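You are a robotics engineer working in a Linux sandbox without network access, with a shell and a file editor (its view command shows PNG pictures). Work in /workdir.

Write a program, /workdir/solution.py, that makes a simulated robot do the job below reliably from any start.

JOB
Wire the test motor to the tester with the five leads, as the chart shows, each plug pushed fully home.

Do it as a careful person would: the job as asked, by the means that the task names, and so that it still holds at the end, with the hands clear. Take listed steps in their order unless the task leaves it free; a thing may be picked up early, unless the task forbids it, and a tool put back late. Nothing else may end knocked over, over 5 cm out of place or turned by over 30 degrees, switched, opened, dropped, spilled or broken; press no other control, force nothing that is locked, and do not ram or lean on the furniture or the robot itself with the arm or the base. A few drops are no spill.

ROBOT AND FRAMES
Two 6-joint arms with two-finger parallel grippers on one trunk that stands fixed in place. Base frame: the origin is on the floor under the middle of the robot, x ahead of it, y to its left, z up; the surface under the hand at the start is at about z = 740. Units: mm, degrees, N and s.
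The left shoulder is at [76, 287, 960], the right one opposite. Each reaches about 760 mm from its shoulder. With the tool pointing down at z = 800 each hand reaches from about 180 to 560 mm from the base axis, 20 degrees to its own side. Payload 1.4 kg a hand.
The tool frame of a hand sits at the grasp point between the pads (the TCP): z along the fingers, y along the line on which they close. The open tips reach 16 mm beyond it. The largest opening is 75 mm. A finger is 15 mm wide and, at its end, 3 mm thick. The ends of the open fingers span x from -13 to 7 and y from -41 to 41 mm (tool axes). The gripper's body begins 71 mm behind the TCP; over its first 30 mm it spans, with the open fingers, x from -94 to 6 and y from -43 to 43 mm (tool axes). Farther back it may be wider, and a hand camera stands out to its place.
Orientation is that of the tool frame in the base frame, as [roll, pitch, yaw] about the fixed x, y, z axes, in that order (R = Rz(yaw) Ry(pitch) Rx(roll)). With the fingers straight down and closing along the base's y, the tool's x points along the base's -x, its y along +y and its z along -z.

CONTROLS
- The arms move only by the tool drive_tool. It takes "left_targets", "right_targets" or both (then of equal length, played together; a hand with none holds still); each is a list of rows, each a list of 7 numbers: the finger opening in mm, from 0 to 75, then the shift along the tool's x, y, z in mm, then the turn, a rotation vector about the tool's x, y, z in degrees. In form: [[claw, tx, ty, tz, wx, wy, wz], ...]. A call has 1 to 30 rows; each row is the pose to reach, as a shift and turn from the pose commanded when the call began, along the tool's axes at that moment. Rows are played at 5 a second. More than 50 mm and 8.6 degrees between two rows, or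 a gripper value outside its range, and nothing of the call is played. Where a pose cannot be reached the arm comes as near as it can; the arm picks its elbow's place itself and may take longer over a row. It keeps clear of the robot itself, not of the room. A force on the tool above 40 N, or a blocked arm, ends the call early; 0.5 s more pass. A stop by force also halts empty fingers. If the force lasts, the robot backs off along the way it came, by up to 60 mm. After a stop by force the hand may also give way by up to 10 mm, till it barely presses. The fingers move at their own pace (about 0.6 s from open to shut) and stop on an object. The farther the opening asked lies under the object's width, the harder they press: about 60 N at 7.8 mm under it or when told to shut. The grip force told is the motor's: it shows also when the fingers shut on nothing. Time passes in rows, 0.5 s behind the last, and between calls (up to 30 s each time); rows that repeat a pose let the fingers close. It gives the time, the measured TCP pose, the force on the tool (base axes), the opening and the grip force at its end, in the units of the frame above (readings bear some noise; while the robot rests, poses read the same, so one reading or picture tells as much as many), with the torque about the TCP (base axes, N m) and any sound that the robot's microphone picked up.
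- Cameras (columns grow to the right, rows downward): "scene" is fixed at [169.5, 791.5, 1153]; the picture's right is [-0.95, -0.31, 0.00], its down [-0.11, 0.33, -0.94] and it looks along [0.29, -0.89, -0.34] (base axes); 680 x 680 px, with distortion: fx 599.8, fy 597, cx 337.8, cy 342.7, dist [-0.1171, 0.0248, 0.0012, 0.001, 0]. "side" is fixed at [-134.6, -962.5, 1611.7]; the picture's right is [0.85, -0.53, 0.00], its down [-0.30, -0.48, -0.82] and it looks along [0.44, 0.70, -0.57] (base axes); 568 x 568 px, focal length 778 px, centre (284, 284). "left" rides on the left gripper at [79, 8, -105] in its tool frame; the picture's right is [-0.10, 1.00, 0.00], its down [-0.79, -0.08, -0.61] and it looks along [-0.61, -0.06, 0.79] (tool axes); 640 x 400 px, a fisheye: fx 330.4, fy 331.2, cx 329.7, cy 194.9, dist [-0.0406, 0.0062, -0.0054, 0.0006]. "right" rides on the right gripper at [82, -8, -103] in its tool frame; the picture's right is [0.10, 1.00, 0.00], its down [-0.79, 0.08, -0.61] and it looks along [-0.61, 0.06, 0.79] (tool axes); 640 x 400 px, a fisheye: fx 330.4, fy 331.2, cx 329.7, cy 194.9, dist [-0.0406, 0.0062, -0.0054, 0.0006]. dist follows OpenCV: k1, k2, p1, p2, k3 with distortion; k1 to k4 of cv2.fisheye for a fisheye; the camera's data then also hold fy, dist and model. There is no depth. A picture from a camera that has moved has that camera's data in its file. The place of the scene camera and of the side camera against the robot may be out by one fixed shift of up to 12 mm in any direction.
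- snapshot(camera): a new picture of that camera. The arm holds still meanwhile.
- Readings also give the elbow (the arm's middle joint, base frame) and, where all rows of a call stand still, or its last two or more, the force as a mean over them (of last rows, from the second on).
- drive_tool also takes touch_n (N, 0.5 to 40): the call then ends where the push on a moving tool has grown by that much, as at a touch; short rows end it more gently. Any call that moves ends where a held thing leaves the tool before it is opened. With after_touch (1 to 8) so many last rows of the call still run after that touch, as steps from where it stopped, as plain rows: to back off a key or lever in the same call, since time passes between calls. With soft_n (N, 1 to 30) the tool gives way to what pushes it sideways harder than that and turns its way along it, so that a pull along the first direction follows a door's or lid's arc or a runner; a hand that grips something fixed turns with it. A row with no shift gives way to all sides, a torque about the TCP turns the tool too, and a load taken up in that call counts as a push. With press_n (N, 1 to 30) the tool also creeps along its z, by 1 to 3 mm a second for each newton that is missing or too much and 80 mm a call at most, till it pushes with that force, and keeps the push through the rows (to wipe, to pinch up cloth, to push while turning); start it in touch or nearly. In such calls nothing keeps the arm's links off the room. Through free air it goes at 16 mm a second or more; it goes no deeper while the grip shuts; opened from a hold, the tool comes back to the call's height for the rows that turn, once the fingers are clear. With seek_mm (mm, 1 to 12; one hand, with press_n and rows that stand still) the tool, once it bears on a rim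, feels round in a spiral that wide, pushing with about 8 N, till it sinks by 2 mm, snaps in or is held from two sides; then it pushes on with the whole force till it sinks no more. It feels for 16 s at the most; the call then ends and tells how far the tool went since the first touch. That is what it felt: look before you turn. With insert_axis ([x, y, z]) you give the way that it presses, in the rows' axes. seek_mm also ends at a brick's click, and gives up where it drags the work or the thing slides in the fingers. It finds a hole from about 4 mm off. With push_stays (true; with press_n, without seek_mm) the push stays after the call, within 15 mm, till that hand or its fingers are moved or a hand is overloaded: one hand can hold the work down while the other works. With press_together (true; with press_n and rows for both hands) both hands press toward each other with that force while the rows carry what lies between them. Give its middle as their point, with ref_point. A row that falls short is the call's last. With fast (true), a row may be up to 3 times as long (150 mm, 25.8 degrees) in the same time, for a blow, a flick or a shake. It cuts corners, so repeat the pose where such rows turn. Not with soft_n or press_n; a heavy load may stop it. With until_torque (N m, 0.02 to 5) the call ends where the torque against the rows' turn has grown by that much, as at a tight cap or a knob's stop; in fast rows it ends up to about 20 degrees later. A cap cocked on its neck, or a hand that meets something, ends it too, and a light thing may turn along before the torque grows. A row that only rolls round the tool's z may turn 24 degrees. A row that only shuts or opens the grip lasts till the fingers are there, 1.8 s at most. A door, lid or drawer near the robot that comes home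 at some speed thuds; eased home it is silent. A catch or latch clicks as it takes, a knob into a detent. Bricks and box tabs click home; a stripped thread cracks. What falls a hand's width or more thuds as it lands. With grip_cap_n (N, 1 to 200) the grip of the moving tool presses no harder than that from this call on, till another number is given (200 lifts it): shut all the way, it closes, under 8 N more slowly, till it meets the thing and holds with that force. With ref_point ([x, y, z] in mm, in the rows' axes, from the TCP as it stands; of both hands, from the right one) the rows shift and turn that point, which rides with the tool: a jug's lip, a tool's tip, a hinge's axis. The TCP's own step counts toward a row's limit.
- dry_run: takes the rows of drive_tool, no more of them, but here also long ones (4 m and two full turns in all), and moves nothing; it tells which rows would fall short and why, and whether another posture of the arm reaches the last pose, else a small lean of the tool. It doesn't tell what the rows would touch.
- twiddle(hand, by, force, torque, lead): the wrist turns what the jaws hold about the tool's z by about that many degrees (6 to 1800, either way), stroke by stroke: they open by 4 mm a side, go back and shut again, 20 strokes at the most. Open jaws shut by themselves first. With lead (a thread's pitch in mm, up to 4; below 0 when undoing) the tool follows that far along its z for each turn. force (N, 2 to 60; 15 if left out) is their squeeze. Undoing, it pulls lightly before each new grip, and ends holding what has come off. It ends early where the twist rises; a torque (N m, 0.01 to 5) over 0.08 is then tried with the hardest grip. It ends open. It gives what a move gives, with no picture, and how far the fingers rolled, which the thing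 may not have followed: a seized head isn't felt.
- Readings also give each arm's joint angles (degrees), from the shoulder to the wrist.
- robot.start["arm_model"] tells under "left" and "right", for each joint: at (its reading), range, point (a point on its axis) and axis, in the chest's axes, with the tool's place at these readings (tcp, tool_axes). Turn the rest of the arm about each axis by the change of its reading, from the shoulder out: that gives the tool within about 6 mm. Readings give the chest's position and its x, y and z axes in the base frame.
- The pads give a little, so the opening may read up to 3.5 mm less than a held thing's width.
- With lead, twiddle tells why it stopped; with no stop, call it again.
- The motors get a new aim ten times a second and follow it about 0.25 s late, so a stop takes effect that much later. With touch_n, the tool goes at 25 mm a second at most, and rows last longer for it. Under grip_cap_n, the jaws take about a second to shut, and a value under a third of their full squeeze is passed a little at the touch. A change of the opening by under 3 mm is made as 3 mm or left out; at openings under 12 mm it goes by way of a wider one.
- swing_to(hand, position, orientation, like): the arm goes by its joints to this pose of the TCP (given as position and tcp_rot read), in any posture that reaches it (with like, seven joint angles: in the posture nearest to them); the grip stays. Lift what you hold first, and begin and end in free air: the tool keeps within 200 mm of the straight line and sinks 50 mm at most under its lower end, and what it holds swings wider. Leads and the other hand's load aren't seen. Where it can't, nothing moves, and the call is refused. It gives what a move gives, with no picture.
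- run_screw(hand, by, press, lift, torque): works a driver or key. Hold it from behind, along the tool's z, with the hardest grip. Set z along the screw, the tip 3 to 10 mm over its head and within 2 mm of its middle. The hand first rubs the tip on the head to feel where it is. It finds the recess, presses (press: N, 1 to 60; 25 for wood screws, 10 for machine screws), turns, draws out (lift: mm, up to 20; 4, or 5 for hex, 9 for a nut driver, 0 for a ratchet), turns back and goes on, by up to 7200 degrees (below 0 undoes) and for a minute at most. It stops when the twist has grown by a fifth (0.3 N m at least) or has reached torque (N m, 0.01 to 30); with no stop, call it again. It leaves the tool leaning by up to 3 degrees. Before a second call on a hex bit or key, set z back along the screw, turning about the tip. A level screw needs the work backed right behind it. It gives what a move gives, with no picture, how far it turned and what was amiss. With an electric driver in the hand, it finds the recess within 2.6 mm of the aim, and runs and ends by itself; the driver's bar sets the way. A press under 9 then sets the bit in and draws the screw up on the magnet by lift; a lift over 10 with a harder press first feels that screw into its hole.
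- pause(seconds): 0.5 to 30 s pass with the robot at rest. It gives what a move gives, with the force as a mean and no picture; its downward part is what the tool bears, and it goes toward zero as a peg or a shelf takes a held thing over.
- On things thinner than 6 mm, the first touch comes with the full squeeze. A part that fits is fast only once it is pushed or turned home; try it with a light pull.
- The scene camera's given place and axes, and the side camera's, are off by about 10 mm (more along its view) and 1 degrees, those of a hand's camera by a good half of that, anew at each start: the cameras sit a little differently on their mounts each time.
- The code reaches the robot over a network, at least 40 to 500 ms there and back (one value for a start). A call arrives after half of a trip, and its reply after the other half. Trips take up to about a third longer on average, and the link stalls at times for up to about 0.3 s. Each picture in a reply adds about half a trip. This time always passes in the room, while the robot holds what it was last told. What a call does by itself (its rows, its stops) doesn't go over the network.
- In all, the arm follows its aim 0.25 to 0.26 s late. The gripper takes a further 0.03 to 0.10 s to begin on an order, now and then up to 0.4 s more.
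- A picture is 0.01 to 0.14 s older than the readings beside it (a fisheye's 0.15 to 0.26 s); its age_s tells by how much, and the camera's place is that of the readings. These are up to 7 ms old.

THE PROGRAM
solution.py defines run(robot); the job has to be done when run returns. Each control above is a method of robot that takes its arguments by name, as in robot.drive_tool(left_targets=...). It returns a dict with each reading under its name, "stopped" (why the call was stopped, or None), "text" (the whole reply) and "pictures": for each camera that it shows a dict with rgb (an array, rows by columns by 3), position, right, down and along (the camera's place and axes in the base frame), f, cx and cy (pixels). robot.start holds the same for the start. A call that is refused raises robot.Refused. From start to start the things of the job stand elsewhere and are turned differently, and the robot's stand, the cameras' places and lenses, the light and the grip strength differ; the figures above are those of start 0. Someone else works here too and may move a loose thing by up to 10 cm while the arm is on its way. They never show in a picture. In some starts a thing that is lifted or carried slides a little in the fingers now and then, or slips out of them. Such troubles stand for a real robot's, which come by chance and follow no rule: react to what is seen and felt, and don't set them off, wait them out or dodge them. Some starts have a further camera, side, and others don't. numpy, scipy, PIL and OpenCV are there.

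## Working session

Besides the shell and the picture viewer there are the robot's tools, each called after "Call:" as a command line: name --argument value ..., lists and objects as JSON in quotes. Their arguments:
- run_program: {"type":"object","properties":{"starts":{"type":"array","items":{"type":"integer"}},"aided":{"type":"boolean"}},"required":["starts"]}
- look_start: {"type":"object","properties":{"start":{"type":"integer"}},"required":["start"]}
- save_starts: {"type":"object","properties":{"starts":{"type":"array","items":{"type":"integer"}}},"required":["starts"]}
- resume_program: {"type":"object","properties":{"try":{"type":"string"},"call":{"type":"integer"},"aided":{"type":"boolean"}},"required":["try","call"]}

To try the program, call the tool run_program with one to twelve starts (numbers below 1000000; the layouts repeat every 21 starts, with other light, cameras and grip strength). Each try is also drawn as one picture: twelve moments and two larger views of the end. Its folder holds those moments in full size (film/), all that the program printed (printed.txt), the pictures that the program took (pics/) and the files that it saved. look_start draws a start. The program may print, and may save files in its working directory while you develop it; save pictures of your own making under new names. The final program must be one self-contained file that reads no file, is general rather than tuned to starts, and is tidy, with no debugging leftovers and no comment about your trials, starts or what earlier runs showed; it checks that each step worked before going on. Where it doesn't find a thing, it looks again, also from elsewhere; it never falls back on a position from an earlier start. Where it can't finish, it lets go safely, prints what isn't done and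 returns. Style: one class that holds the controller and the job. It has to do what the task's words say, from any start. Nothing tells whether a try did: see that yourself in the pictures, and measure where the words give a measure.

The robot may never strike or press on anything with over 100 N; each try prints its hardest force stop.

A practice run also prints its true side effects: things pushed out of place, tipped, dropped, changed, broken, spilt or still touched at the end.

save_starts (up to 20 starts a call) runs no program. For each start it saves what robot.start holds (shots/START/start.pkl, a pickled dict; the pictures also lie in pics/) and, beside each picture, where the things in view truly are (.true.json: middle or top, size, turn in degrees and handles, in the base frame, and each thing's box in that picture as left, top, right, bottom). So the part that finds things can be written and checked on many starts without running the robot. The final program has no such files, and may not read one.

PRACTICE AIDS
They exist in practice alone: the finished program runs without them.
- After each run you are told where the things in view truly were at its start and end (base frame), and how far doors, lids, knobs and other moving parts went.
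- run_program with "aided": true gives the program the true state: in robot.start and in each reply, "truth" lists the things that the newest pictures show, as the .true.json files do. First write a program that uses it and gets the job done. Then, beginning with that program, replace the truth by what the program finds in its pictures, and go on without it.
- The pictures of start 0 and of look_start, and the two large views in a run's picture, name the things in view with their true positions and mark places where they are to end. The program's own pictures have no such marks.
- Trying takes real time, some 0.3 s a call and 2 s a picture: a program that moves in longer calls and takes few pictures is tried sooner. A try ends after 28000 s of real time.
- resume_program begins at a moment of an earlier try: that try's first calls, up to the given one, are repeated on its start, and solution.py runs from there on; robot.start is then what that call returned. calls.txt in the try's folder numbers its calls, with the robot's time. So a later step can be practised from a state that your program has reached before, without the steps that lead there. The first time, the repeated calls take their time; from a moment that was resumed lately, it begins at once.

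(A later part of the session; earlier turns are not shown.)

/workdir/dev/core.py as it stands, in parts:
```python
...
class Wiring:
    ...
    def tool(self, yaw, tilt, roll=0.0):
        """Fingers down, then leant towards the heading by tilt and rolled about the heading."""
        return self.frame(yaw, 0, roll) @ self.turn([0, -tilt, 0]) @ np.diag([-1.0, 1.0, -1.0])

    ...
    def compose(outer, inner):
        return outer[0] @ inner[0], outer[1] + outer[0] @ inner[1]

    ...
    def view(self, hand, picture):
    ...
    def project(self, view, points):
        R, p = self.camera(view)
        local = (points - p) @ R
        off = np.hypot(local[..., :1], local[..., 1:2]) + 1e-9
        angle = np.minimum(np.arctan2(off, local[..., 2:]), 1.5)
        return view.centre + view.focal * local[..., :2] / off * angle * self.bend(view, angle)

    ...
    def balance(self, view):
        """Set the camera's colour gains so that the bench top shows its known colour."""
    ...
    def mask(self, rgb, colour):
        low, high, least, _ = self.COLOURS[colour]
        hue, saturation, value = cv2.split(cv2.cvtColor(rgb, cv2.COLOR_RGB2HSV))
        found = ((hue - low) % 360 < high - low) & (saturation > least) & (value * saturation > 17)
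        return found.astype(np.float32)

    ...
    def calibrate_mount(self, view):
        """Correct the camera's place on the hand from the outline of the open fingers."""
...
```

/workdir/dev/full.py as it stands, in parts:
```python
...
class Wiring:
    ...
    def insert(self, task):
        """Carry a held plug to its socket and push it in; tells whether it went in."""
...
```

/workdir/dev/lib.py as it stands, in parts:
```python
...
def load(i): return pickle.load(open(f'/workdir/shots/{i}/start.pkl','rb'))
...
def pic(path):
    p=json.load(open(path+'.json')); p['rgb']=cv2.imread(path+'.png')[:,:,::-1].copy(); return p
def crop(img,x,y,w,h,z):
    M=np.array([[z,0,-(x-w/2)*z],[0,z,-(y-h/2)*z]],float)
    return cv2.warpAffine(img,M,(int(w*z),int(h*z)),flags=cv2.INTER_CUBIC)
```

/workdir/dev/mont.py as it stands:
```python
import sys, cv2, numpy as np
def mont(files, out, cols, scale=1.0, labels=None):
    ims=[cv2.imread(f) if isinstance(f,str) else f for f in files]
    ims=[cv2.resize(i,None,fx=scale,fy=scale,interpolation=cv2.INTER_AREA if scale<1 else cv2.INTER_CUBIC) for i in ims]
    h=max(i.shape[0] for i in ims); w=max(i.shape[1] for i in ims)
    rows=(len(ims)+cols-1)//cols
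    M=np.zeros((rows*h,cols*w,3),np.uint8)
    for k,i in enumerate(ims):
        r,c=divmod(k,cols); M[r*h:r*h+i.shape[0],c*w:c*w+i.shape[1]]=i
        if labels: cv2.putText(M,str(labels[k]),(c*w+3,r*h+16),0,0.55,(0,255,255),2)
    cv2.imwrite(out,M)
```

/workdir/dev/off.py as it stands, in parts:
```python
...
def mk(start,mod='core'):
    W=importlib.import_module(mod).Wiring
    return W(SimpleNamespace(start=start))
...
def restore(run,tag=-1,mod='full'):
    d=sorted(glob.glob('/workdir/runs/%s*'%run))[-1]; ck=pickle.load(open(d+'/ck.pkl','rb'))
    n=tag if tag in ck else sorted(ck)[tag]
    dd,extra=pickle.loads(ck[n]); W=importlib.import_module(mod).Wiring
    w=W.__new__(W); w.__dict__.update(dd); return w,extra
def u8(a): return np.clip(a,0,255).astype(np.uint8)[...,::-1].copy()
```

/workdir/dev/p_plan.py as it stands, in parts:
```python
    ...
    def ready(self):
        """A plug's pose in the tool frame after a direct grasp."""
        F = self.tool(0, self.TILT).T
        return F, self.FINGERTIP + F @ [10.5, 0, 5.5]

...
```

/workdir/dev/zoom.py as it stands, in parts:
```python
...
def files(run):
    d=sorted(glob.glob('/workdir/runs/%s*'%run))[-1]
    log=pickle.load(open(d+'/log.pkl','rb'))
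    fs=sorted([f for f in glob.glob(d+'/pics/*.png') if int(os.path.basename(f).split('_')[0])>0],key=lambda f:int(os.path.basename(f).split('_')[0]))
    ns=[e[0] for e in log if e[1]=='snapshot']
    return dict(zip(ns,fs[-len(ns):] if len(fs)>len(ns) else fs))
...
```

```bash
cd /workdir/dev; sed -n 1,250p core.py
```

```text
"""Wire the test motor to the tester with five banana leads, guided by the hand cameras."""
import itertools
from collections import Counter, defaultdict
from contextlib import suppress
from types import SimpleNamespace

import cv2
import numpy as np
from scipy.optimize import least_squares, linear_sum_assignment
from scipy.sparse.csgraph import dijkstra
from scipy.spatial.distance import cdist
from scipy.spatial.transform import Rotation


class Unfinished(Exception):
    """The job cannot go on."""


class Wiring:
    HANDS = ("left", "right")
    PANELS = ("tester", "motor")
    JOINTS = [0, 1, 3, 4, 5, 6]
    STIFFNESS = np.radians([80, 80, 80, 10, 10, 10]) * 1000  # N mm per degree
    FRICTION = np.array([0.3, 0.8, 0.6, 0.5, 0.55, 0.5])  # degrees that each joint trails its command
    SAG = np.array([0, 0.15, 0, 0, 0, 0])  # degrees that the shoulder sags per 57 mm of the hand's leverage
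    UP = np.array([0.0, 0.0, 1.0])
    TABLE = 740.0
    SOCKET_Z = TABLE + 45.0
    STAND_EDGE = 178.0
    BRINK = 228.0  # plugs this far before the sockets lie close to the bench's edge
    PITCH, RING, HOLE, LABEL_RISE = 45.0, 7.0, 2.1, 22.0
    LABEL_WIDTH = {"tester": 22, "motor": 11}
    RADIUS, HALF, PIN = 6.5, 15.0, 16.0
    LYING_Z = TABLE + RADIUS
    FINGERTIP = np.array([6.5, 0.0, 16.0])
    TILT, HOVER = 41.0, 30.0
    BEHIND = -8.7  # where along a plug the fingers take it for plugging in
    HANGING = 14.0  # the gap of a plug that hangs in its socket by the tip
    TOUCH = 1.8  # how far above a grasp pose the hand reads when the bench bears it
    # The bulk behind each row of sockets, as boxes from the middle socket.
    BOXES = {"tester": [((0, -125, -45), (200, 125, 75))],
             "motor": [((0, -115, -45), (200, 115, 40)), ((35, -90, -45), (200, 110, 95))]}
    SHUT = 4.0  # an opening that grips a plug fully but cannot clamp a lead
    LIKELY, SURE = 1.9, 2.1  # the qualities from which a sighting is likely, or surely, a plug
    # Viewpoints for the chart: offset from a panel, heading and tilt of the hand.
    CHART_VIEWS = [((-100, 0, 200), -15, 62), ((-140, 40, 170), -20, 66), ((-80, -20, 230), -10, 55)]
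    # Viewpoints over the bench: offset from a panel, tilt of the hand, finger gap.
    OVERVIEWS = [((-190, 140, 175), 0, 12), ((-110, 90, 165), 5, 12), ((-175, 90, 105), -28, 75),
                 ((-150, 270, 165), 0, 75), ((-120, -20, 150), 12, 75), ((-165, 220, 120), -24, 12)]
    # Where the pin feels for the hole, sideways and upwards from where it is seen.
    PROBES = [(0, 0), (0, -1.5), (0, 1.5), (1.7, 0), (-1.7, 0), (0, -4), (0, 3.5)]
    BENCH_RGB = np.array([112.0, 132.5, 105.0])
    # Per colour: hue range, least saturation, and the RGB mix that brings out its outline.
    COLOURS = {"brown": (13, 31, 0.38, (1, -1, 0)), "red": (-12, 11, 0.48, (1, -1, 0)),
               "yellow": (35, 70, 0.40, (0.5, 0.5, -1)), "green": (104, 138, 0.34, (-0.5, 1, -0.5)),
               "blue": (200, 240, 0.38, (-0.5, -0.5, 1))}

    def __init__(self, robot):
        self.robot = robot
        self.state = robot.start
        self.model = robot.start["arm_model"]
        self.aim = {h: self.reading(h) for h in self.HANDS}
        self.opening = {h: 75.0 for h in self.HANDS}
        self.offsets = {h: np.zeros(6) for h in self.HANDS}
        self.mount, self.gain, self.panels, self.labels, self.filled = {}, {}, {}, {}, {}
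        self.wording, self.biases, self.stand_edge, self.snapped = defaultdict(list), {}, self.STAND_EDGE, False
        self.chart, self.clutter, self.sightings, self.phantoms, self.missed = {}, {}, {}, [], []
        self.failures, self.setbacks, self.misjudged = Counter(), Counter(), Counter()
        self.shifted_ends, self.shifted_last, self.deferred, self.rounds = Counter(), set(), set(), 1
        for h in self.HANDS:
            picture = robot.start["pictures"][h]
            R, p = self.reading(h)
            axes = Rotation.from_matrix(np.array([picture[k] for k in ("right", "down", "along")]).T)
            self.mount[h] = R.T @ axes.as_matrix(), R.T @ (picture["position"] - p)
            self.gain[h] = np.ones(3)

    # ------------------------------------------------------------------ geometry

    @staticmethod
    def turn(degrees):
        return cv2.Rodrigues(np.radians(np.asarray(degrees, float)))[0]

    @staticmethod
    def turned(R):
        return Rotation.from_matrix(R).as_rotvec(degrees=True)

    @staticmethod
    def unit(v):
        return v / np.linalg.norm(v, axis=-1, keepdims=True)

    def frame(self, yaw, pitch=0.0, roll=0.0):
        """Axes whose x points along a heading, raised by pitch."""
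        return self.turn([0, 0, yaw]) @ self.turn([0, -pitch, 0]) @ self.turn([roll, 0, 0])

    def tool(self, yaw, tilt, roll=0.0):
        """Fingers down, then leant towards the heading by tilt and rolled about the heading."""
        return self.frame(yaw, 0, roll) @ self.turn([0, -tilt, 0]) @ np.diag([-1.0, 1.0, -1.0])

    def shifted(self, pose, twist):
        return self.turn(twist[3:]) @ pose[0], pose[1] + twist[:3]

    def twist(self, start, end):
        return np.r_[end[1] - start[1], self.turned(end[0] @ start[0].T)]

    @staticmethod
    def compose(outer, inner):
        return outer[0] @ inner[0], outer[1] + outer[0] @ inner[1]

    @staticmethod
    def inverse(pose):
        return pose[0].T, -pose[0].T @ pose[1]

    @staticmethod
    def heading(pose):
        return np.degrees(np.arctan2(pose[0][1, 0], pose[0][0, 0]))

    @staticmethod
    def slope(pose):
        return np.degrees(np.arcsin(pose[0][2, 0]))

    # ------------------------------------------------------------------ arm model

    def joints(self, hand):
        return np.array(self.state[hand + "_joint angles"])[self.JOINTS]

    def chain(self, hand, q):
        """Tool pose and Jacobian (per degree) at the joint angles q."""
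        model = self.model[hand]
        R, t, points, axes = np.eye(3), np.array(self.state["chest position"]), [], []
        for angle, j in zip(q, self.JOINTS):
            point, axis = np.array(model["point"][j]), self.unit(np.array(model["axis"][j]))
            points.append(R @ point + t)
            axes.append(R @ axis)
            step = self.turn(axis * (angle - model["at"][j]))
            R, t = R @ step, t + R @ (point - step @ point)
        tcp = R @ model["tcp"] + t
        jacobian = np.c_[np.radians(np.cross(axes, tcp - points)), axes].T
        return (R @ np.array(model["tool_axes"]).T, tcp), jacobian

    def solve(self, hand, pose):
        """Joint angles for a pose, and the degrees left to the nearest joint limit."""
        low, high = np.array(self.model[hand]["range"])[self.JOINTS].T
        side = 1 if hand == "left" else -1
        bearing = np.degrees(np.arctan2(300 - side * pose[1][1], pose[1][0] - 60))
        q = np.array([bearing, 35.0, 105.0, 35.0, 90.0, 0.0])
        weight = np.array([1, 1, 1, 3, 3, 3.0])
        for _ in range(30):
            reached, jacobian = self.chain(hand, q)
            error, jacobian = self.twist(reached, pose) * weight, jacobian * weight[:, None]
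            if np.linalg.norm(error) < 0.3:
                return q, min(np.min(q - low), np.min(high - q), q[2] - 18)
            step = np.linalg.solve(jacobian.T @ jacobian + 0.02 * np.eye(6), jacobian.T @ error)
            q += step * min(1, 30 / np.abs(step).max())
        return q, -90.0

    def reading(self, hand):
        R = Rotation.from_euler("xyz", self.state[hand + "_tcp_rot"], degrees=True).as_matrix()
        return R, np.array(self.state[hand + "_position"], float)

    def pose(self, hand):
        """Where the tool is, with the joints' calibrated offsets and their sag added to the reading."""
        jacobian = self.chain(hand, self.joints(hand))[1]
        return self.shifted(self.reading(hand), jacobian @ self.unread(hand, jacobian))

    def unread(self, hand, jacobian):
        """How much farther each joint is turned than it reads."""
        return self.offsets[hand] - self.SAG * (jacobian[2] + 5)

    # ------------------------------------------------------------------ pictures

    def look(self, hand):
        return self.view(hand, self.robot.snapshot(camera=hand)["pictures"][hand])

    def view(self, hand, picture):
        rgb = cv2.GaussianBlur(picture["rgb"].astype(np.float32), (0, 0), 0.7) * self.gain[hand]
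        view = SimpleNamespace(hand=hand, rgb=rgb.astype(np.float32), tool=self.pose(hand),
                               reading=self.reading(hand), jacobian=self.chain(hand, self.joints(hand))[1],
                               gap=self.state[hand + "_finger_gap"], dist=picture["dist"], marks={},
                               focal=np.array([picture["f"], picture["fy"]]),
                               centre=np.array([picture["cx"], picture["cy"]]))
        view.grey = np.log(view.rgb.mean(axis=2) + 12)
        return view

    def mended(self, view):
        """The view with the yellow painted back where sunlight has burnt a plug out to white."""
        rgb = view.rgb
        glare = cv2.morphologyEx(np.uint8(rgb[..., :2].min(axis=2) > 218), cv2.MORPH_OPEN, np.ones((5, 5)))
        _, blobs, stats, _ = cv2.connectedComponentsWithStats(glare)
        area, fringe = stats[:, cv2.CC_STAT_AREA], cv2.dilate(self.mask(rgb, "yellow"), np.ones((9, 9)))
        rgb[((np.bincount(blobs.ravel(), fringe.ravel()) > 0.2 * area) & (area < 3500))[blobs], 2] = 100
        return view

    def camera(self, view):
        (R, p), (Rc, pc) = view.tool, self.mount[view.hand]
        return R @ Rc, p + R @ pc

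    @staticmethod
    def bend(view, angle):
        return 1 + sum(k * angle ** (2 * n + 2) for n, k in enumerate(view.dist))

    def project(self, view, points):
        R, p = self.camera(view)
        local = (points - p) @ R
        off = np.hypot(local[..., :1], local[..., 1:2]) + 1e-9
        angle = np.minimum(np.arctan2(off, local[..., 2:]), 1.5)
        return view.centre + view.focal * local[..., :2] / off * angle * self.bend(view, angle)

    def rays(self, view, pixels):
        flat = (pixels - view.centre) / view.focal
        off = angle = np.linalg.norm(flat, axis=-1, keepdims=True) + 1e-9
        for _ in range(6):
            angle = off / self.bend(view, angle)
        return np.concatenate([flat / off * np.sin(angle), np.cos(angle)], axis=-1) @ self.camera(view)[0].T

    def on_level(self, view, pixels, z):
        origin, rays = self.camera(view)[1], self.rays(view, pixels)
        return origin + rays * (z - origin[2]) / np.minimum(rays[..., 2:], -0.02)

    @staticmethod
    def sample(image, pixels, outside=0.0):
        grid = pixels.reshape(-1, pixels.shape[-2], 2).astype(np.float32)
        values = cv2.remap(image, grid, None, cv2.INTER_LINEAR, borderValue=[outside] * 4)
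        return values.reshape(pixels.shape[:-1] + image.shape[2:])

    def balance(self, view):
        """Set the camera's colour gains so that the bench top shows its known colour."""
        hue, saturation, value = cv2.split(cv2.cvtColor(view.rgb, cv2.COLOR_RGB2HSV))
        bench = (hue > 70) & (hue < 170) & (saturation > 0.12) & (value > 60) & (value < 220)
        seen = np.median(view.rgb[bench], axis=0)
        change = self.BENCH_RGB / seen * seen.sum() / self.BENCH_RGB.sum()
        self.gain[view.hand] = self.gain[view.hand] * change
        view.rgb = (view.rgb * change).astype(np.float32)

    def mask(self, rgb, colour):
        low, high, least, _ = self.COLOURS[colour]
        hue, saturation, value = cv2.split(cv2.cvtColor(rgb, cv2.COLOR_RGB2HSV))
        found = ((hue - low) % 360 < high - low) & (saturation > least) & (value * saturation > 17)
        return found.astype(np.float32)

    def edges(self, image, pixels, normals, reach):
        """Along each normal: where the image falls (or its colour changes) most steeply, and by how much per pixel."""
        steps = np.arange(-reach - 1.5, reach + 1.6, 0.5)
        profile = self.sample(image, pixels[:, None] + normals[:, None] * steps[:, None], np.nan)
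        fall = np.nan_to_num(profile[:, :-2] - profile[:, 2:])
        fall = fall if image.ndim == 2 else np.linalg.norm(fall, axis=2)
        steps = steps[1:-1]
        liking = np.exp(-0.5 * (steps / (reach + 0.5)) ** 2)
        peak = 2 + np.argmax((fall * liking)[:, 2:-2], axis=1)
        window = peak[:, None] + np.arange(-2, 3)
        near = np.take_along_axis(fall, window, axis=1)
```

```bash
cd /workdir/dev; sed -n 440,690p core.py
```

```text
            part = path[first:first + 30]
            try:
                self.state = self.robot.drive_tool(**self.rows(hand, part), **options)
            except self.robot.Refused:
                self.note("REFUSED drive")
                return False
            self.aim[hand] = part[-1]
            self.snapped |= "snap" in str(self.state.get("heard"))
            if self.state["stopped"] or "out of reach" in self.state["text"]:
                self.note("STOP", hand, self.state["stopped"], [v for k, v in self.state.items() if "out of reach" in k])
                self.aim[hand] = self.reading(hand)
                return False
        return True

    def line(self, start, end, step=45.0):
        twist = self.twist(start, end)
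        count = int(max(np.linalg.norm(twist[:3]) / step, np.linalg.norm(twist[3:]) / 8.0)) + 1
        return [self.shifted(start, twist * k / count) for k in range(1, count + 1)]

    def moved(self, hand, turns):
        """The pose that the hand would read with its joints turned from where they are."""
        q = self.joints(hand)
        return self.shifted(self.reading(hand), self.twist(self.chain(hand, q)[0], self.chain(hand, q + turns)[0]))

    def turns(self, hand, pose):
        """The joint turns that lead from the hand's reading to a nearby pose."""
        turns = np.zeros(6)
        for _ in range(4):
            jacobian = self.chain(hand, self.joints(hand) + turns)[1]
            error = self.twist(self.moved(hand, turns), pose)
            step = np.linalg.solve(jacobian.T @ jacobian + 1e-4 * np.eye(6), jacobian.T @ error)
            turns += step * min(1, 15 / (np.abs(step).max() + 1e-9))
        return turns

    def turns_to(self, hand, pose):
        """The joint turns that take the tool to a nearby true pose."""
        return self.turns(hand, self.shifted(pose, -self.twist(self.reading(hand), self.pose(hand))))

    def glide(self, hand, end, step, **options):
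        """Command a straight line and let the arm come to rest."""
        return self.drive(hand, self.line(self.aim[hand], end, step) + [end] * 2, **options)

    def ease(self, hand, pose, step=8.0, **options):
        """Go straight to a nearby true pose, commanding as much more as the joints' friction holds back."""
        turns = self.turns_to(hand, pose)
        return self.glide(hand, self.moved(hand, turns + np.clip(turns / 0.3, -1, 1) * self.FRICTION), step, **options)

    def travel(self, hand, goal, held=None):
        """Swing the arm by its joints to a true pose, over whatever stands in the way."""
        if np.linalg.norm(self.twist(self.aim[hand], self.reading(hand)) / [12, 12, 12, 3, 3, 3]) > 1:
            self.realign(hand)
        start, gap = self.pose(hand), max(self.opening[hand], self.state[hand + "_finger_gap"])
        first, last = self.joints(hand), self.solve(hand, goal)[0]
        first = first + self.unread(hand, self.chain(hand, first)[1])
        needed, best = min(12, self.clearance([start, goal], gap, held).min() - 2), (-np.inf, None)
        far = np.linalg.norm((goal[1] - start[1])[:2]) > 40 or np.linalg.norm(self.twist(start, goal)[3:]) > 30
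        for height, back in itertools.product((0, 85, 120, 160, 200)[int(far):], (0, 35)):
            corners = [first]
            for R, p in (start, goal):
                rise = self.TABLE + height - (p + R @ self.FINGERTIP)[2]
                q, margin = self.solve(hand, (R, p + [-back * (p[0] > self.front() - 100), 0, max(rise, 0)]))
                corners += [q] if margin > 2 and (rise > 0 or back) else []
            path = self.joint_path(hand, corners + [last], 22 if held else 36)
            poses = [self.chain(hand, q)[0] for q in path]
            tips = [(p + R @ self.FINGERTIP)[2] - self.TABLE for R, p in poses]
            room = min(self.clearance(poses, gap, held).min(), needed + min(tips) + 3 - min(tips[0], tips[-1], 45))
            best = max(best, (room, path), key=lambda option: option[0])
            if room >= needed:
                break
        self.note("travel", hand, len(best[1]), "room %.0f need %.0f" % (best[0], needed), height, back, only=best[0] < needed)
        poses = [self.chain(hand, q - self.unread(hand, self.chain(hand, q)[1]))[0] for q in best[1]]
        lag, rows = self.twist(poses[0], self.aim[hand]), [self.aim[hand]]
        for share, pose in zip(np.linspace(1, 0, len(poses))[1:], poses[1:]):
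            rows += self.line(rows[-1], self.shifted(pose, lag * share))
        return self.drive(hand, rows[1:] + rows[-1:] * 3)

    def joint_path(self, hand, corners, step):
        path = corners[:1]
        for a, b in zip(corners, corners[1:]):
            twist = np.abs(self.chain(hand, (a + b) / 2)[1] @ (b - a))
            count = int(max(np.linalg.norm(twist[:3]) / step, np.linalg.norm(twist[3:]) / 6)) + 1
            path += list(np.linspace(a, b, count + 1)[1:])
        return path

    def grip(self, hand, opening):
        self.opening[hand] = opening
        self.drive(hand, [self.aim[hand]] * 3)

    def realign(self, hand):
        """Command the pose that the hand reads: relative moves let the commanded pose stray from the one on record."""
        pose, position, orientation = self.reading(hand), self.state[hand + "_position"], self.state[hand + "_tcp_rot"]
        with suppress(self.robot.Refused):
            self.state = self.robot.swing_to(hand=hand, position=list(position), orientation=list(orientation),
                                             like=list(self.state[hand + "_joint angles"]))
            self.aim[hand] = pose

    # ------------------------------------------------------------------ sockets

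    def socket(self, panel, index):
        R, p = self.panels[panel]
        return p + R[:, 1] * self.PITCH * (2 - index)

    def ring_template(self, panel, per_mm):
        half = int(round(10 * per_mm))
        radius = np.hypot(*np.mgrid[-half:half + 1, -half:half + 1]) / per_mm
        levels = (0.2, 1.0, 0.0) if panel == "tester" else (0.0, 0.55, 1.0)
        return np.interp(radius, (self.HOLE - 0.7, self.HOLE + 0.7, self.RING - 0.7, self.RING + 0.7),
                         (levels[0], levels[1], levels[1], levels[2])).astype(np.float32)

    def face(self, pose, width, height, per_mm):
        """Grid of points on an upright face, as someone in front of it sees them."""
        down, right = np.mgrid[-height * per_mm:height * per_mm + 1, -width * per_mm:width * per_mm + 1] / per_mm
        return pose[1] - right[..., None] * pose[0][:, 1] - down[..., None] * pose[0][:, 2]

    def find_panel(self, view, panel):
        """Search a picture for the panel's row of five rings; its rough pose, or None."""
        eye = self.camera(view)[1]
        grid = self.face((np.eye(3), eye + [330, 0, -160]), 420, 130, 1)
        flat = self.sample(view.grey, self.project(view, grid))
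        score = np.max([cv2.matchTemplate(cv2.copyMakeBorder(flat, *[len(t) // 2] * 4, cv2.BORDER_REPLICATE), t,
                                          cv2.TM_CCOEFF_NORMED)
                        for t in (self.ring_template(panel, scale) for scale in (0.75, 0.9, 1.1, 1.35))], axis=0)
        contrast = cv2.dilate(flat, np.ones((17, 17))) - cv2.erode(flat, np.ones((17, 17)))
        peaks = np.argwhere((score == cv2.dilate(score, np.ones((15, 15)))) & (score > 0.5) & (contrast > 0.25))
        peaks = peaks[np.argsort(-score[tuple(peaks.T)])[:60]]
        best = 0.0, None
        for a in peaks:
            for b in peaks:
                rise, length = b - a
                if 110 < length < 290 and abs(rise) < 0.15 * length:
                    gaps = np.linalg.norm((np.linspace(a, b, 5)[:, None] - peaks) * [2, 1], axis=2)
                    total = score[tuple(peaks[gaps.argmin(axis=1)].T)].sum()
                    if gaps.min(axis=1).max() < 0.035 * length and total > best[0]:
                        middle = grid[tuple(peaks[gaps[2].argmin()])]
                        best = total, eye + (middle - eye) * 4 * self.PITCH / np.hypot(rise, length)
        return None if best[0] < 3.2 else (np.eye(3), best[1])

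    def past_hand(self, view, plug=None):
        """Where a picture is not hidden by the fingers or a held plug."""
        R, p = view.tool
        hidden = np.zeros(view.grey.shape, np.uint8)
        tip = [(6.5, 0, 16), (6.5, 3, 16), (-4.5, 0, 16), (-4.5, 3, 16), (6.5, 8, -13), (6.5, 0, -13), (-30, 0, -13)]
        root = [(6.5, 8, -13), (6.5, 0, -13), (-30, 0, -13), (-66, 0, -46), (6.5, 0, -60), (6.5, 28, -60)]
        solids = [p + ((np.array(part) + [0, view.gap / 2, 0]) * [1, side, 1]) @ R.T
                  for part in (tip, root) for side in (1, -1)]
        if plug:
            circle = np.array([[0, np.cos(a), np.sin(a)] for a in np.radians(range(0, 360, 20))])
            for back, front, radius in ((-self.HALF, self.HALF, self.RADIUS), (0, self.HALF + self.PIN, 2)):
                solids.append(plug[1] + np.vstack([circle * radius + [s, 0, 0] for s in (back, front)]) @ plug[0].T)
        for solid in solids:
            cv2.fillConvexPoly(hidden, cv2.convexHull(self.project(view, solid).round().astype(np.int32)), 1)
        return 1 - hidden.astype(np.float32)

    def clear_view(self, view, plug=None):
        """Where a picture can show the panels: no finger, lead or plug in front."""
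        plain = np.ptp(view.rgb, axis=2) < 0.4 * view.rgb.max(axis=2) + 14
        return cv2.erode(self.past_hand(view, plug) * plain, np.ones((3, 3)))

    def mark(self, key):
        """Middle of a socket's ring, (panel, index), or of the label over it, (panel, index, "label")."""
        return self.socket(*key[:2]) + self.UP * self.LABEL_RISE * (len(key) > 2)

    def find_marks(self, view, panel, reach, plug=None):
        """Pixels of a panel's free rings and its labels, searched within reach of where they are expected."""
        clear, scores, grids = self.clear_view(view, plug), {}, {}
        templates = {(panel, index): self.ring_template(panel, 2) for index in range(5)
                     if (panel, index) not in self.filled}
        templates.update({key: label for key, label in self.labels.items() if key[0] == panel})
        for key, template in templates.items():
            rows, columns = np.array(template.shape) // 2
            pixels = self.project(view, self.face((self.panels[panel][0], self.mark(key)),
                                                  reach + columns // 2, reach + rows // 2, 2))
            flat, weight = self.sample(view.grey, pixels), self.sample(clear, pixels)
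            flat -= flat.mean()

            def summed(image, kernel):
                return cv2.matchTemplate(image, kernel, cv2.TM_CCORR).astype(float)

            ones = np.ones_like(template)
            count = summed(weight, ones) + 1e-3
            mean_i, mean_t = summed(weight * flat, ones) / count, summed(weight, template) / count
            var_i = np.maximum(summed(weight * flat ** 2, ones) / count - mean_i ** 2, 0) + 0.05 ** 2
            var_t = np.maximum(summed(weight, template ** 2) / count - mean_t ** 2, 0) + 0.05 ** 2
            match = (summed(weight * flat, template) / count - mean_i * mean_t) / np.sqrt(var_i * var_t)
            enough = template.size * (0.7 if key in self.labels else 0.25)
            scores[key] = (match * np.minimum(count / enough, 1)).astype(np.float32)
            grids[key] = pixels[rows:-rows, columns:-columns].astype(np.float32)
        size = 2 * int(reach / 2 + 2) + 1
        together = sum(np.maximum(cv2.dilate(s, np.ones((size, size))) - 0.4, 0) ** 2 for s in scores.values())
        middle = np.array(np.unravel_index(np.argmax(cv2.GaussianBlur(together, (0, 0), 2)), together.shape))
        near = np.abs(np.moveaxis(np.indices(together.shape), 0, 2) - middle).max(axis=2) <= size // 2 + 1
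        near[[0, -1]] = near[:, [0, -1]] = False
        marks = {}
        for key, score in scores.items():
            r, c = np.unravel_index(np.argmax(np.where(near, score, -1)), score.shape)
            if score[r, c] > 0.68 and score[r, c] >= score[r - 1:r + 2, c - 1:c + 2].max():
                fine = [0.5 * (a - b) / (a + b - 2 * score[r, c] - 1e-9)
                        for a, b in (score[r, [c - 1, c + 1]], score[[r - 1, r + 1], c])]
                marks[key] = self.sample(grids[key], np.array([[[c + fine[0], r + fine[1]]]]))[0, 0]
        return marks

    def sight(self, view, panels, reach, least):
        """Note with a picture the rings that it shows of some panels, for the calibration."""
        for panel in panels:
            rings = self.find_marks(view, panel, reach)
            view.marks = {key: pixel for key, pixel in view.marks.items() if key[0] != panel}
            view.marks.update(rings if len(rings) >= least else {})

    def calibrate_arms(self, views):
        """Find the joints' offsets and the panels' places that explain all sightings of the rings."""

        def misses(x):
            self.offsets = dict(zip(self.HANDS, x[:12].reshape(2, 6)))
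            for name, (px, py, yaw) in zip(self.PANELS, x[12:18].reshape(2, 3)):
                self.panels[name] = self.frame(yaw), np.array([px, py, self.SOCKET_Z])
            result = [x[:12] / np.tile([0.7, 0.7, 0.7, 2, 2, 2], 2), (x - start)[12:18] / 50, x[[14, 17]] / 8,
                      x[18:] / 0.2]
            for view, play in zip(views, x[18:].reshape(-1, 6)):
                view.tool = self.shifted(view.reading, view.jacobian @ (self.unread(view.hand, view.jacobian) + play))
                result.append(self.softened(self.mark_misses(view) / 0.4))
            return np.concatenate(result)

        places = [(*self.panels[name][1][:2], self.heading(self.panels[name])) for name in self.PANELS]
        start = np.r_[self.offsets["left"], self.offsets["right"], np.ravel(places), np.zeros(6 * len(views))]
        misses(least_squares(misses, start, max_nfev=25).x)
        self.stand_edge = self.STAND_EDGE + np.mean([view.tool[1][0] - view.reading[1][0] for view in views])

    def mark_misses(self, view):
        points = np.reshape([self.mark(key) for key in view.marks], (-1, 3))
        return self.project(view, points).ravel() - np.ravel(list(view.marks.values()))

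    @staticmethod
    def softened(miss):
        return miss / (1 + (miss / 3) ** 2) ** 0.25

    def locate(self, view, panel, reach, plug=None):
        """Correct a view's tool pose by the panel's marks that it shows; tells whether there were enough of them."""
        start, sigma = view.tool, np.array([6, 6, 6, 0.7, 0.4, 0.7])
        view.marks = self.find_marks(view, panel, reach, plug and self.compose(view.tool, plug))

        def misses(x):
            view.tool = self.shifted(start, x * sigma)
            return np.r_[x, self.softened(self.mark_misses(view) / 0.3)]

        if len(view.marks) >= 3:
            misses(least_squares(misses, np.zeros(6)).x)
        return len(view.marks) >= 3
```

```bash
cd /workdir; cat runs/034_start111/printed.txt; python3 - <<'E'
import glob,json,os,numpy as np,cv2,sys
sys.path.insert(0,'dev')
from mont import mont
fs=sorted(glob.glob('runs/034_start111/pics/*_*t.png'),key=lambda f:int(os.path.basename(f).split('_')[0]))
print(len(fs))
# pictures with green between the fingertips
out=[]
for f in fs:
    im=cv2.imread(f)[::-1,::-1]; hsv=cv2.cvtColor(im.astype(np.float32),cv2.COLOR_BGR2HSV)
    r=hsv[200:250,285:335]; g=((r[...,0]>100)&(r[...,0]<150)&(r[...,1]>.4)).mean()
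    if g>.15: out.append(f)
print([os.path.basename(f)[:-4] for f in out])
mont([(255*(cv2.imread(f)[::-1,::-1][140:340,190:430]/255.)**.7).astype(np.uint8) for f in out[:24]],'view/a.png',6,1,[os.path.basename(f)[:-4] for f in out])
E
```

```text
Not done: socket 3 from the left on the tester has no plug fully home.
199
['044_right', '269_right', '272_right', '274_right', '422_left', '424_left', '426_left', '428_left', '611_left']
```

View /workdir/view/a.png

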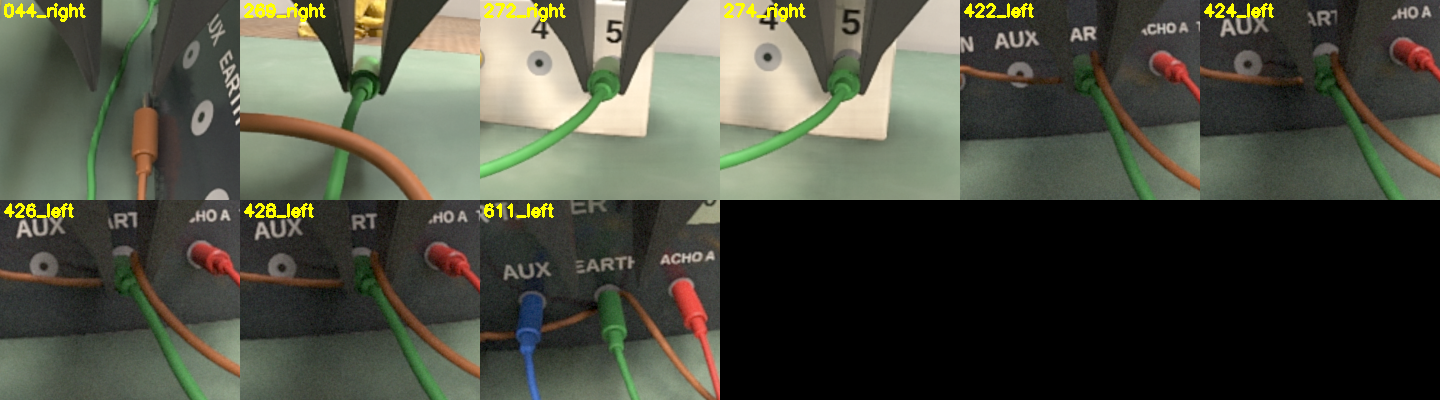

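```bash
cd /workdir/dev; cat build.sh; cat zoom.py | head -12; cat > t46.py <<'E'
from off import *
from zoom import files
import re, full
res=[]
for d in sorted(sum((glob.glob('/workdir/runs/%s*'%a) for a in sys.argv[1:]),[])):
    run=d.split('/')[-1]
    try: w,_=restore(run,0 if 0 else -1)
    except Exception as e: continue
    log={e[0]:e for e in pickle.load(open(d+'/log.pkl','rb'))}; F=files(run); L=open(d+'/notes.txt').read().split('\n')
    for i,(a,b) in enumerate(zip(L,L[1:])):
        if ' PLAN ' in a: colour=a.split()[2]
        if ' gap ' in a and (' held ' in b or 'SNAGGED' in b) and 'STOP' not in b:
            n=int(b.split()[0][1:]); h=log[n][2]['camera']; w.state=log[n-1][3]; v=w.view(h,pic(F[n][:-4]))
            R,p=w.compose(v.tool,w.ready())
            circle=np.array([[0,np.cos(t),np.sin(t)] for t in np.radians(range(0,360,20))])
            pts=np.vstack([circle*r+[s,0,0] for s,r in ((15,7.5),(-15,7.5),(-20,4))])@R.T+p
            m=np.zeros(v.grey.shape,np.uint8); cv2.fillConvexPoly(m,cv2.convexHull(w.project(v,pts).round().astype(np.int32)),1)
            sh={c:cv2.morphologyEx(w.mask(v.rgb,c),cv2.MORPH_OPEN,np.ones((4,4)))[m>0].sum() for c in w.COLOURS if c!=colour}
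            c=max(sh,key=sh.get); cen=w.project(v,p-15*R[:,0])
            res.append((sh[c],c,colour,run[:3]+run[9:],n,crop(u8(255*(np.clip(v.rgb,0,255)/255)**.7),cen[0],cen[1]-5,110,110,1.6)[::-1,::-1].copy(),m.sum(),w.state[h+'_finger_gap']))
res.sort(key=lambda r:-r[0]); print(len(res),np.median([r[6] for r in res]),[int(r[0]) for r in res[:60]]); print([r[7] for r in res[:32]], np.percentile([r[7] for r in res],[1,10,50,90,99]))
mont([r[5] for r in res[:32]],'/workdir/view/a.png',8,1,['%d%s %s#%d'%(r[0],r[1][:2],r[3],r[4]) for r in res[:32]])
E
python3 t46.py 028 029 031 033
```

```text
#!/bin/bash
cd /workdir/dev
cat core.py p_chart.py p_plan.py p_job.py dbg.py > full.py
cat full.py ${1:-exp.py} > ../solution.py
python3 -c "import full"
from off import *
import os
# zoom.py RUN cols zoom w h cx cy n...   (crop of the picture turned upright; n = my call number)
def files(run):
    d=sorted(glob.glob('/workdir/runs/%s*'%run))[-1]
    log=pickle.load(open(d+'/log.pkl','rb'))
    fs=sorted([f for f in glob.glob(d+'/pics/*.png') if int(os.path.basename(f).split('_')[0])>0],key=lambda f:int(os.path.basename(f).split('_')[0]))
    ns=[e[0] for e in log if e[1]=='snapshot']
    return dict(zip(ns,fs[-len(ns):] if len(fs)>len(ns) else fs))
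if __name__=='__main__':
    F=files(sys.argv[1]); cols=int(sys.argv[2]); z=float(sys.argv[3]); W,H,cx,cy=map(int,sys.argv[4:8]); ims=[]; L=[]
    for n in sys.argv[8:]:
401 1437.0 [572, 313, 256, 247, 208, 208, 195, 192, 179, 155, 128, 128, 127, 127, 126, 124, 123, 116, 115, 108, 107, 106, 105, 104, 104, 99, 99, 95, 93, 92, 92, 90, 89, 88, 88, 75, 73, 73, 72, 72, 70, 69, 66, 64, 64, 62, 62, 59, 58, 57, 56, 56, 55, 55, 55, 54, 54, 53, 53, 53]
[11.8, 11.6, 11.6, 11.6, 11.6, 11.6, 11.5, 11.6, 11.5, 11.5, 11.7, 11.6, 11.6, 11.4, 11.6, 11.6, 11.5, 11.5, 11.4, 11.5, 11.7, 11.6, 11.8, 11.5, 11.7, 11.6, 11.5, 11.7, 11.5, 11.4, 11.6, 11.5] [11.3 11.4 11.5 11.7 11.8]
```

View /workdir/view/a.png

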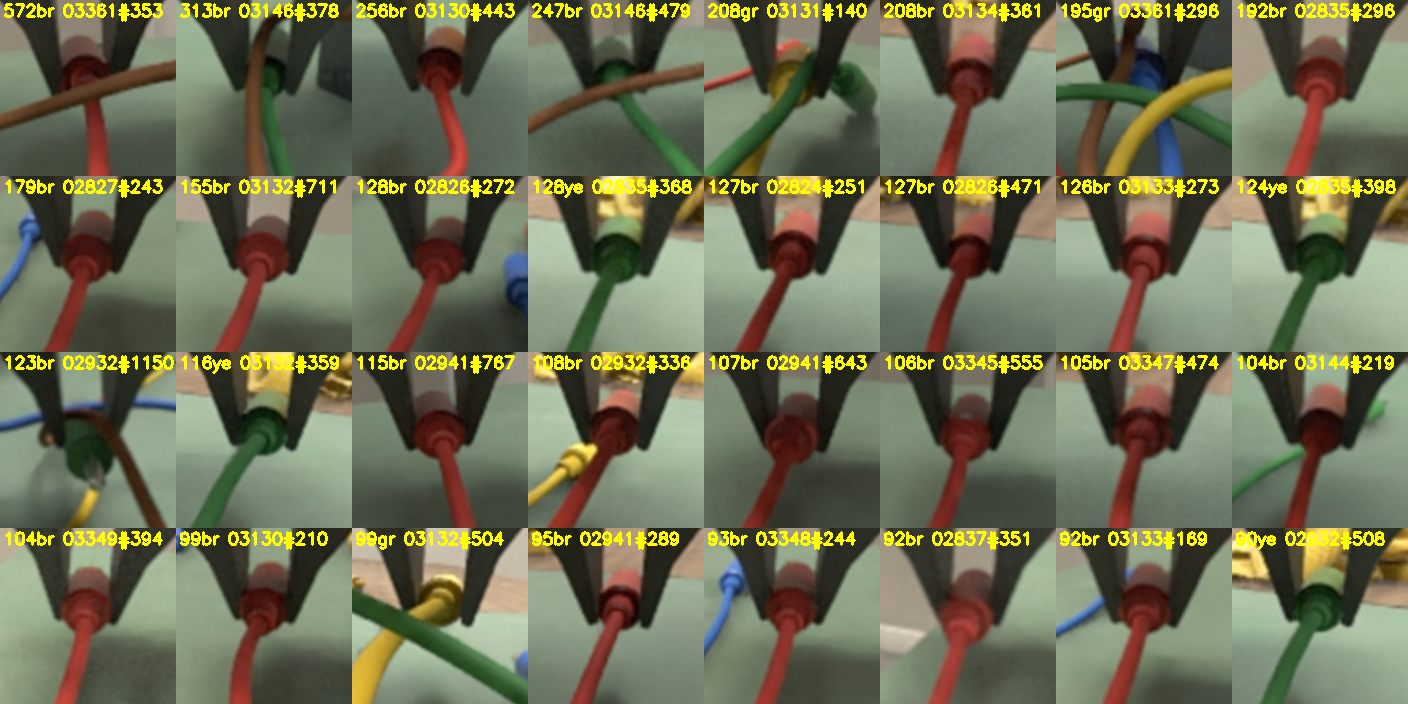

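```bash
cd /workdir/dev; ls ../runs/034_start111/pics | grep png | awk -F_ '$1>=400 && $1<=424' | tr '\n' ' '; python3 - <<'E'
from mont import mont
import cv2,numpy as np,glob,os
from zoom import files
fs=['/workdir/runs/034_start113/pics/%s.png'%n for n in ('487_left','495_left')]
fs+=[f for f in sorted(glob.glob('/workdir/runs/034_start111/pics/*.png')) if 405<=int(os.path.basename(f).split('_')[0])<=421][-2:]
for run,n in (('031_start46',378),('033_start61',296),('031_start31',140)):
    F=files(run); k=sorted(F); i=k.index(n); fs+=[F[k[i-1]],F[n]]
mont([(255*(cv2.imread(f)[::-1,::-1][140:380,170:450]/255.)**.65).astype(np.uint8) for f in fs],'/workdir/view/a.png',4,1.35,[f.split('start')[1][:3]+os.path.basename(f)[:-4] for f in fs])
E
```

```text
402_left.png 405_left.png 407_right.png 411_left.png 419_left.png 422_left.png 424_left.png 
```

View /workdir/view/a.png

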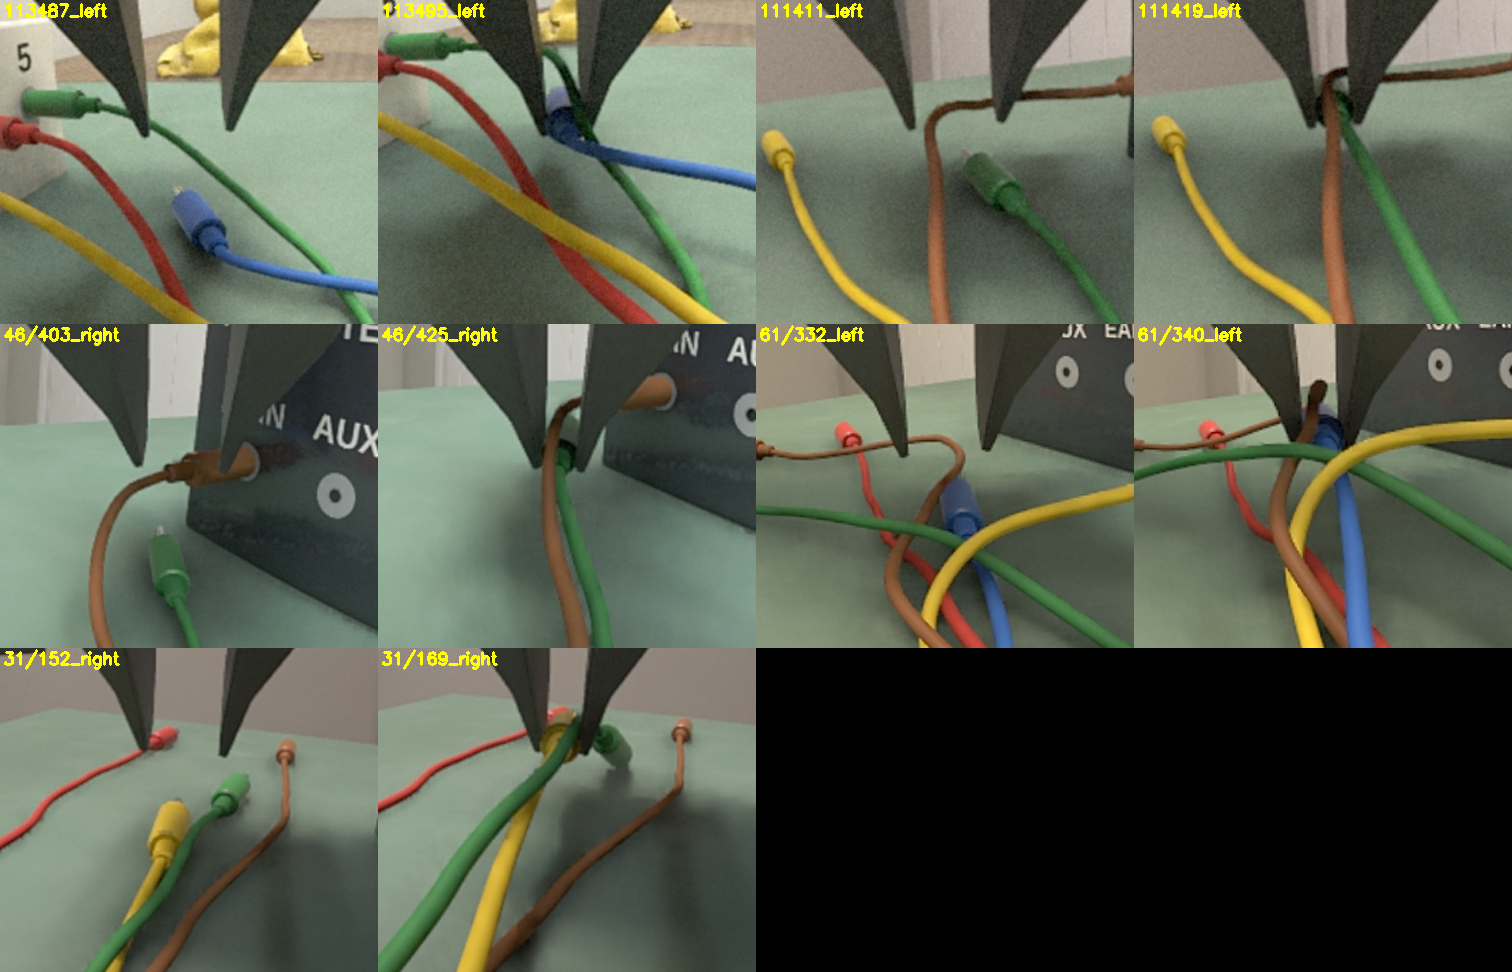

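```bash
cd /workdir/dev; cat > t47.py <<'E'
from off import *
from zoom import files
import re, full, os
def data():
    if os.path.exists('/workdir/cks/held.pkl'): return pickle.load(open('/workdir/cks/held.pkl','rb'))
    out=[]
    for d in sorted(sum((glob.glob('/workdir/runs/%s*'%a) for a in ('028','029','031','033')),[])):
        run=d.split('/')[-1]
        try: w,_=restore(run,-1)
        except Exception as e: continue
        log={e[0]:e for e in pickle.load(open(d+'/log.pkl','rb'))}; F=files(run); L=open(d+'/notes.txt').read().split('\n')
        for i,(a,b) in enumerate(zip(L,L[1:])):
            if ' PLAN ' in a: colour=a.split()[2]
            if ' gap ' in a and (' held ' in b or 'SNAGGED' in b) and 'STOP' not in b:
                n=int(b.split()[0][1:]); h=log[n][2]['camera']
                out.append((run,n,h,colour,log[n-1][3],F[n]))
    pickle.dump(out,open('/workdir/cks/held.pkl','wb')); return out
def threaded(self,view,colour):
    R,p=view.tool; half=view.gap/2; zones=[]
    for xs,ys,zs in (((0,6),(-half,half),(-16,-4)),((6,26),(-16,16),(17,24))):
        zone=np.zeros(view.grey.shape,np.uint8)
        corners=self.project(view,np.array(list(itertools.product(xs,ys,zs)))@R.T+p)
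        zones.append(cv2.fillConvexPoly(zone,cv2.convexHull(corners.round().astype(np.int32)),1))
    best=0,''
    for other in self.COLOURS:
        if other!=colour:
            n,blobs=cv2.connectedComponents(cv2.morphologyEx(np.uint8(self.mask(view.rgb,other)),cv2.MORPH_OPEN,np.ones((3,3))))
            s=np.min([np.bincount(blobs[zone>0],minlength=n)[1:] for zone in zones],axis=0).max(initial=0)
            best=max(best,(s,other))
    return best,zones
import itertools
res=[]; W={}
D=data()
for run,n,h,colour,state,f in D+[('033_start60',0,'left','blue',None,'/workdir/runs/034_start113/pics/495_left.png'),('033_start60',1,'left','green',None,'/workdir/runs/034_start111/pics/419_left.png')]:
    if run not in W: W[run]=restore(run,-1)[0]
    w=W[run]
    if state is None:
        s=113 if n==0 else 111; d=os.path.dirname(f); w=mk(dict(load(0),pictures={k:pic(d+'/000_'+k) for k in ('left','right')}),'full')
        v=w.view('left',pic(d+'/000_left')); w.balance(v); w.calibrate_mount(v); w.state['left_finger_gap']=11.5
    else: w.state=state
    v=w.view(h,pic(f[:-4])); (s,c),zones=threaded(w,v,colour); cen=w.project(v,v.tool[1]+v.tool[0]@[0,0,10])
    im=u8(255*(np.clip(v.rgb,0,255)/255)**.7)
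    for z in zones: cv2.drawContours(im,cv2.findContours(z,cv2.RETR_EXTERNAL,cv2.CHAIN_APPROX_NONE)[0],-1,(255,255,255),1)
    res.append((s,c,colour,run[:3]+run[9:],n,crop(im,cen[0],cen[1],130,130,1.4)[::-1,::-1].copy()))
print([r[0] for r in res[-2:]]); last=res[-2:]; res=res[:-2]
res.sort(key=lambda r:-r[0]); print(len(res),[int(r[0]) for r in res[:30]]); res=last+res
mont([r[5] for r in res[:16]],'/workdir/view/a.png',8,1,['%d%s %s#%d'%(r[0],r[1][:2],r[3],r[4]) for r in res[:16]])
E
ls ../runs/034_start113/pics | head -5; python3 t47.py
```

```text
000_left.json
000_left.png
000_right.json
000_right.png
000_scene.jsonTraceback (most recent call last):
  File "/workdir/dev/t47.py", line 34, in <module>
    for run,n,h,colour,state,f in D+[('033_start60',0,'left','blue',None,'/workdir/runs/034_start113/pics/495_left.png'),('033_start60',1,'left','green',None,'/workdir/runs/034_start111/pics/419_left.png')]:
        ^^^^^^^^^^^^^^^^^^^^^^
ValueError: too many values to unpack (expected 6)
```

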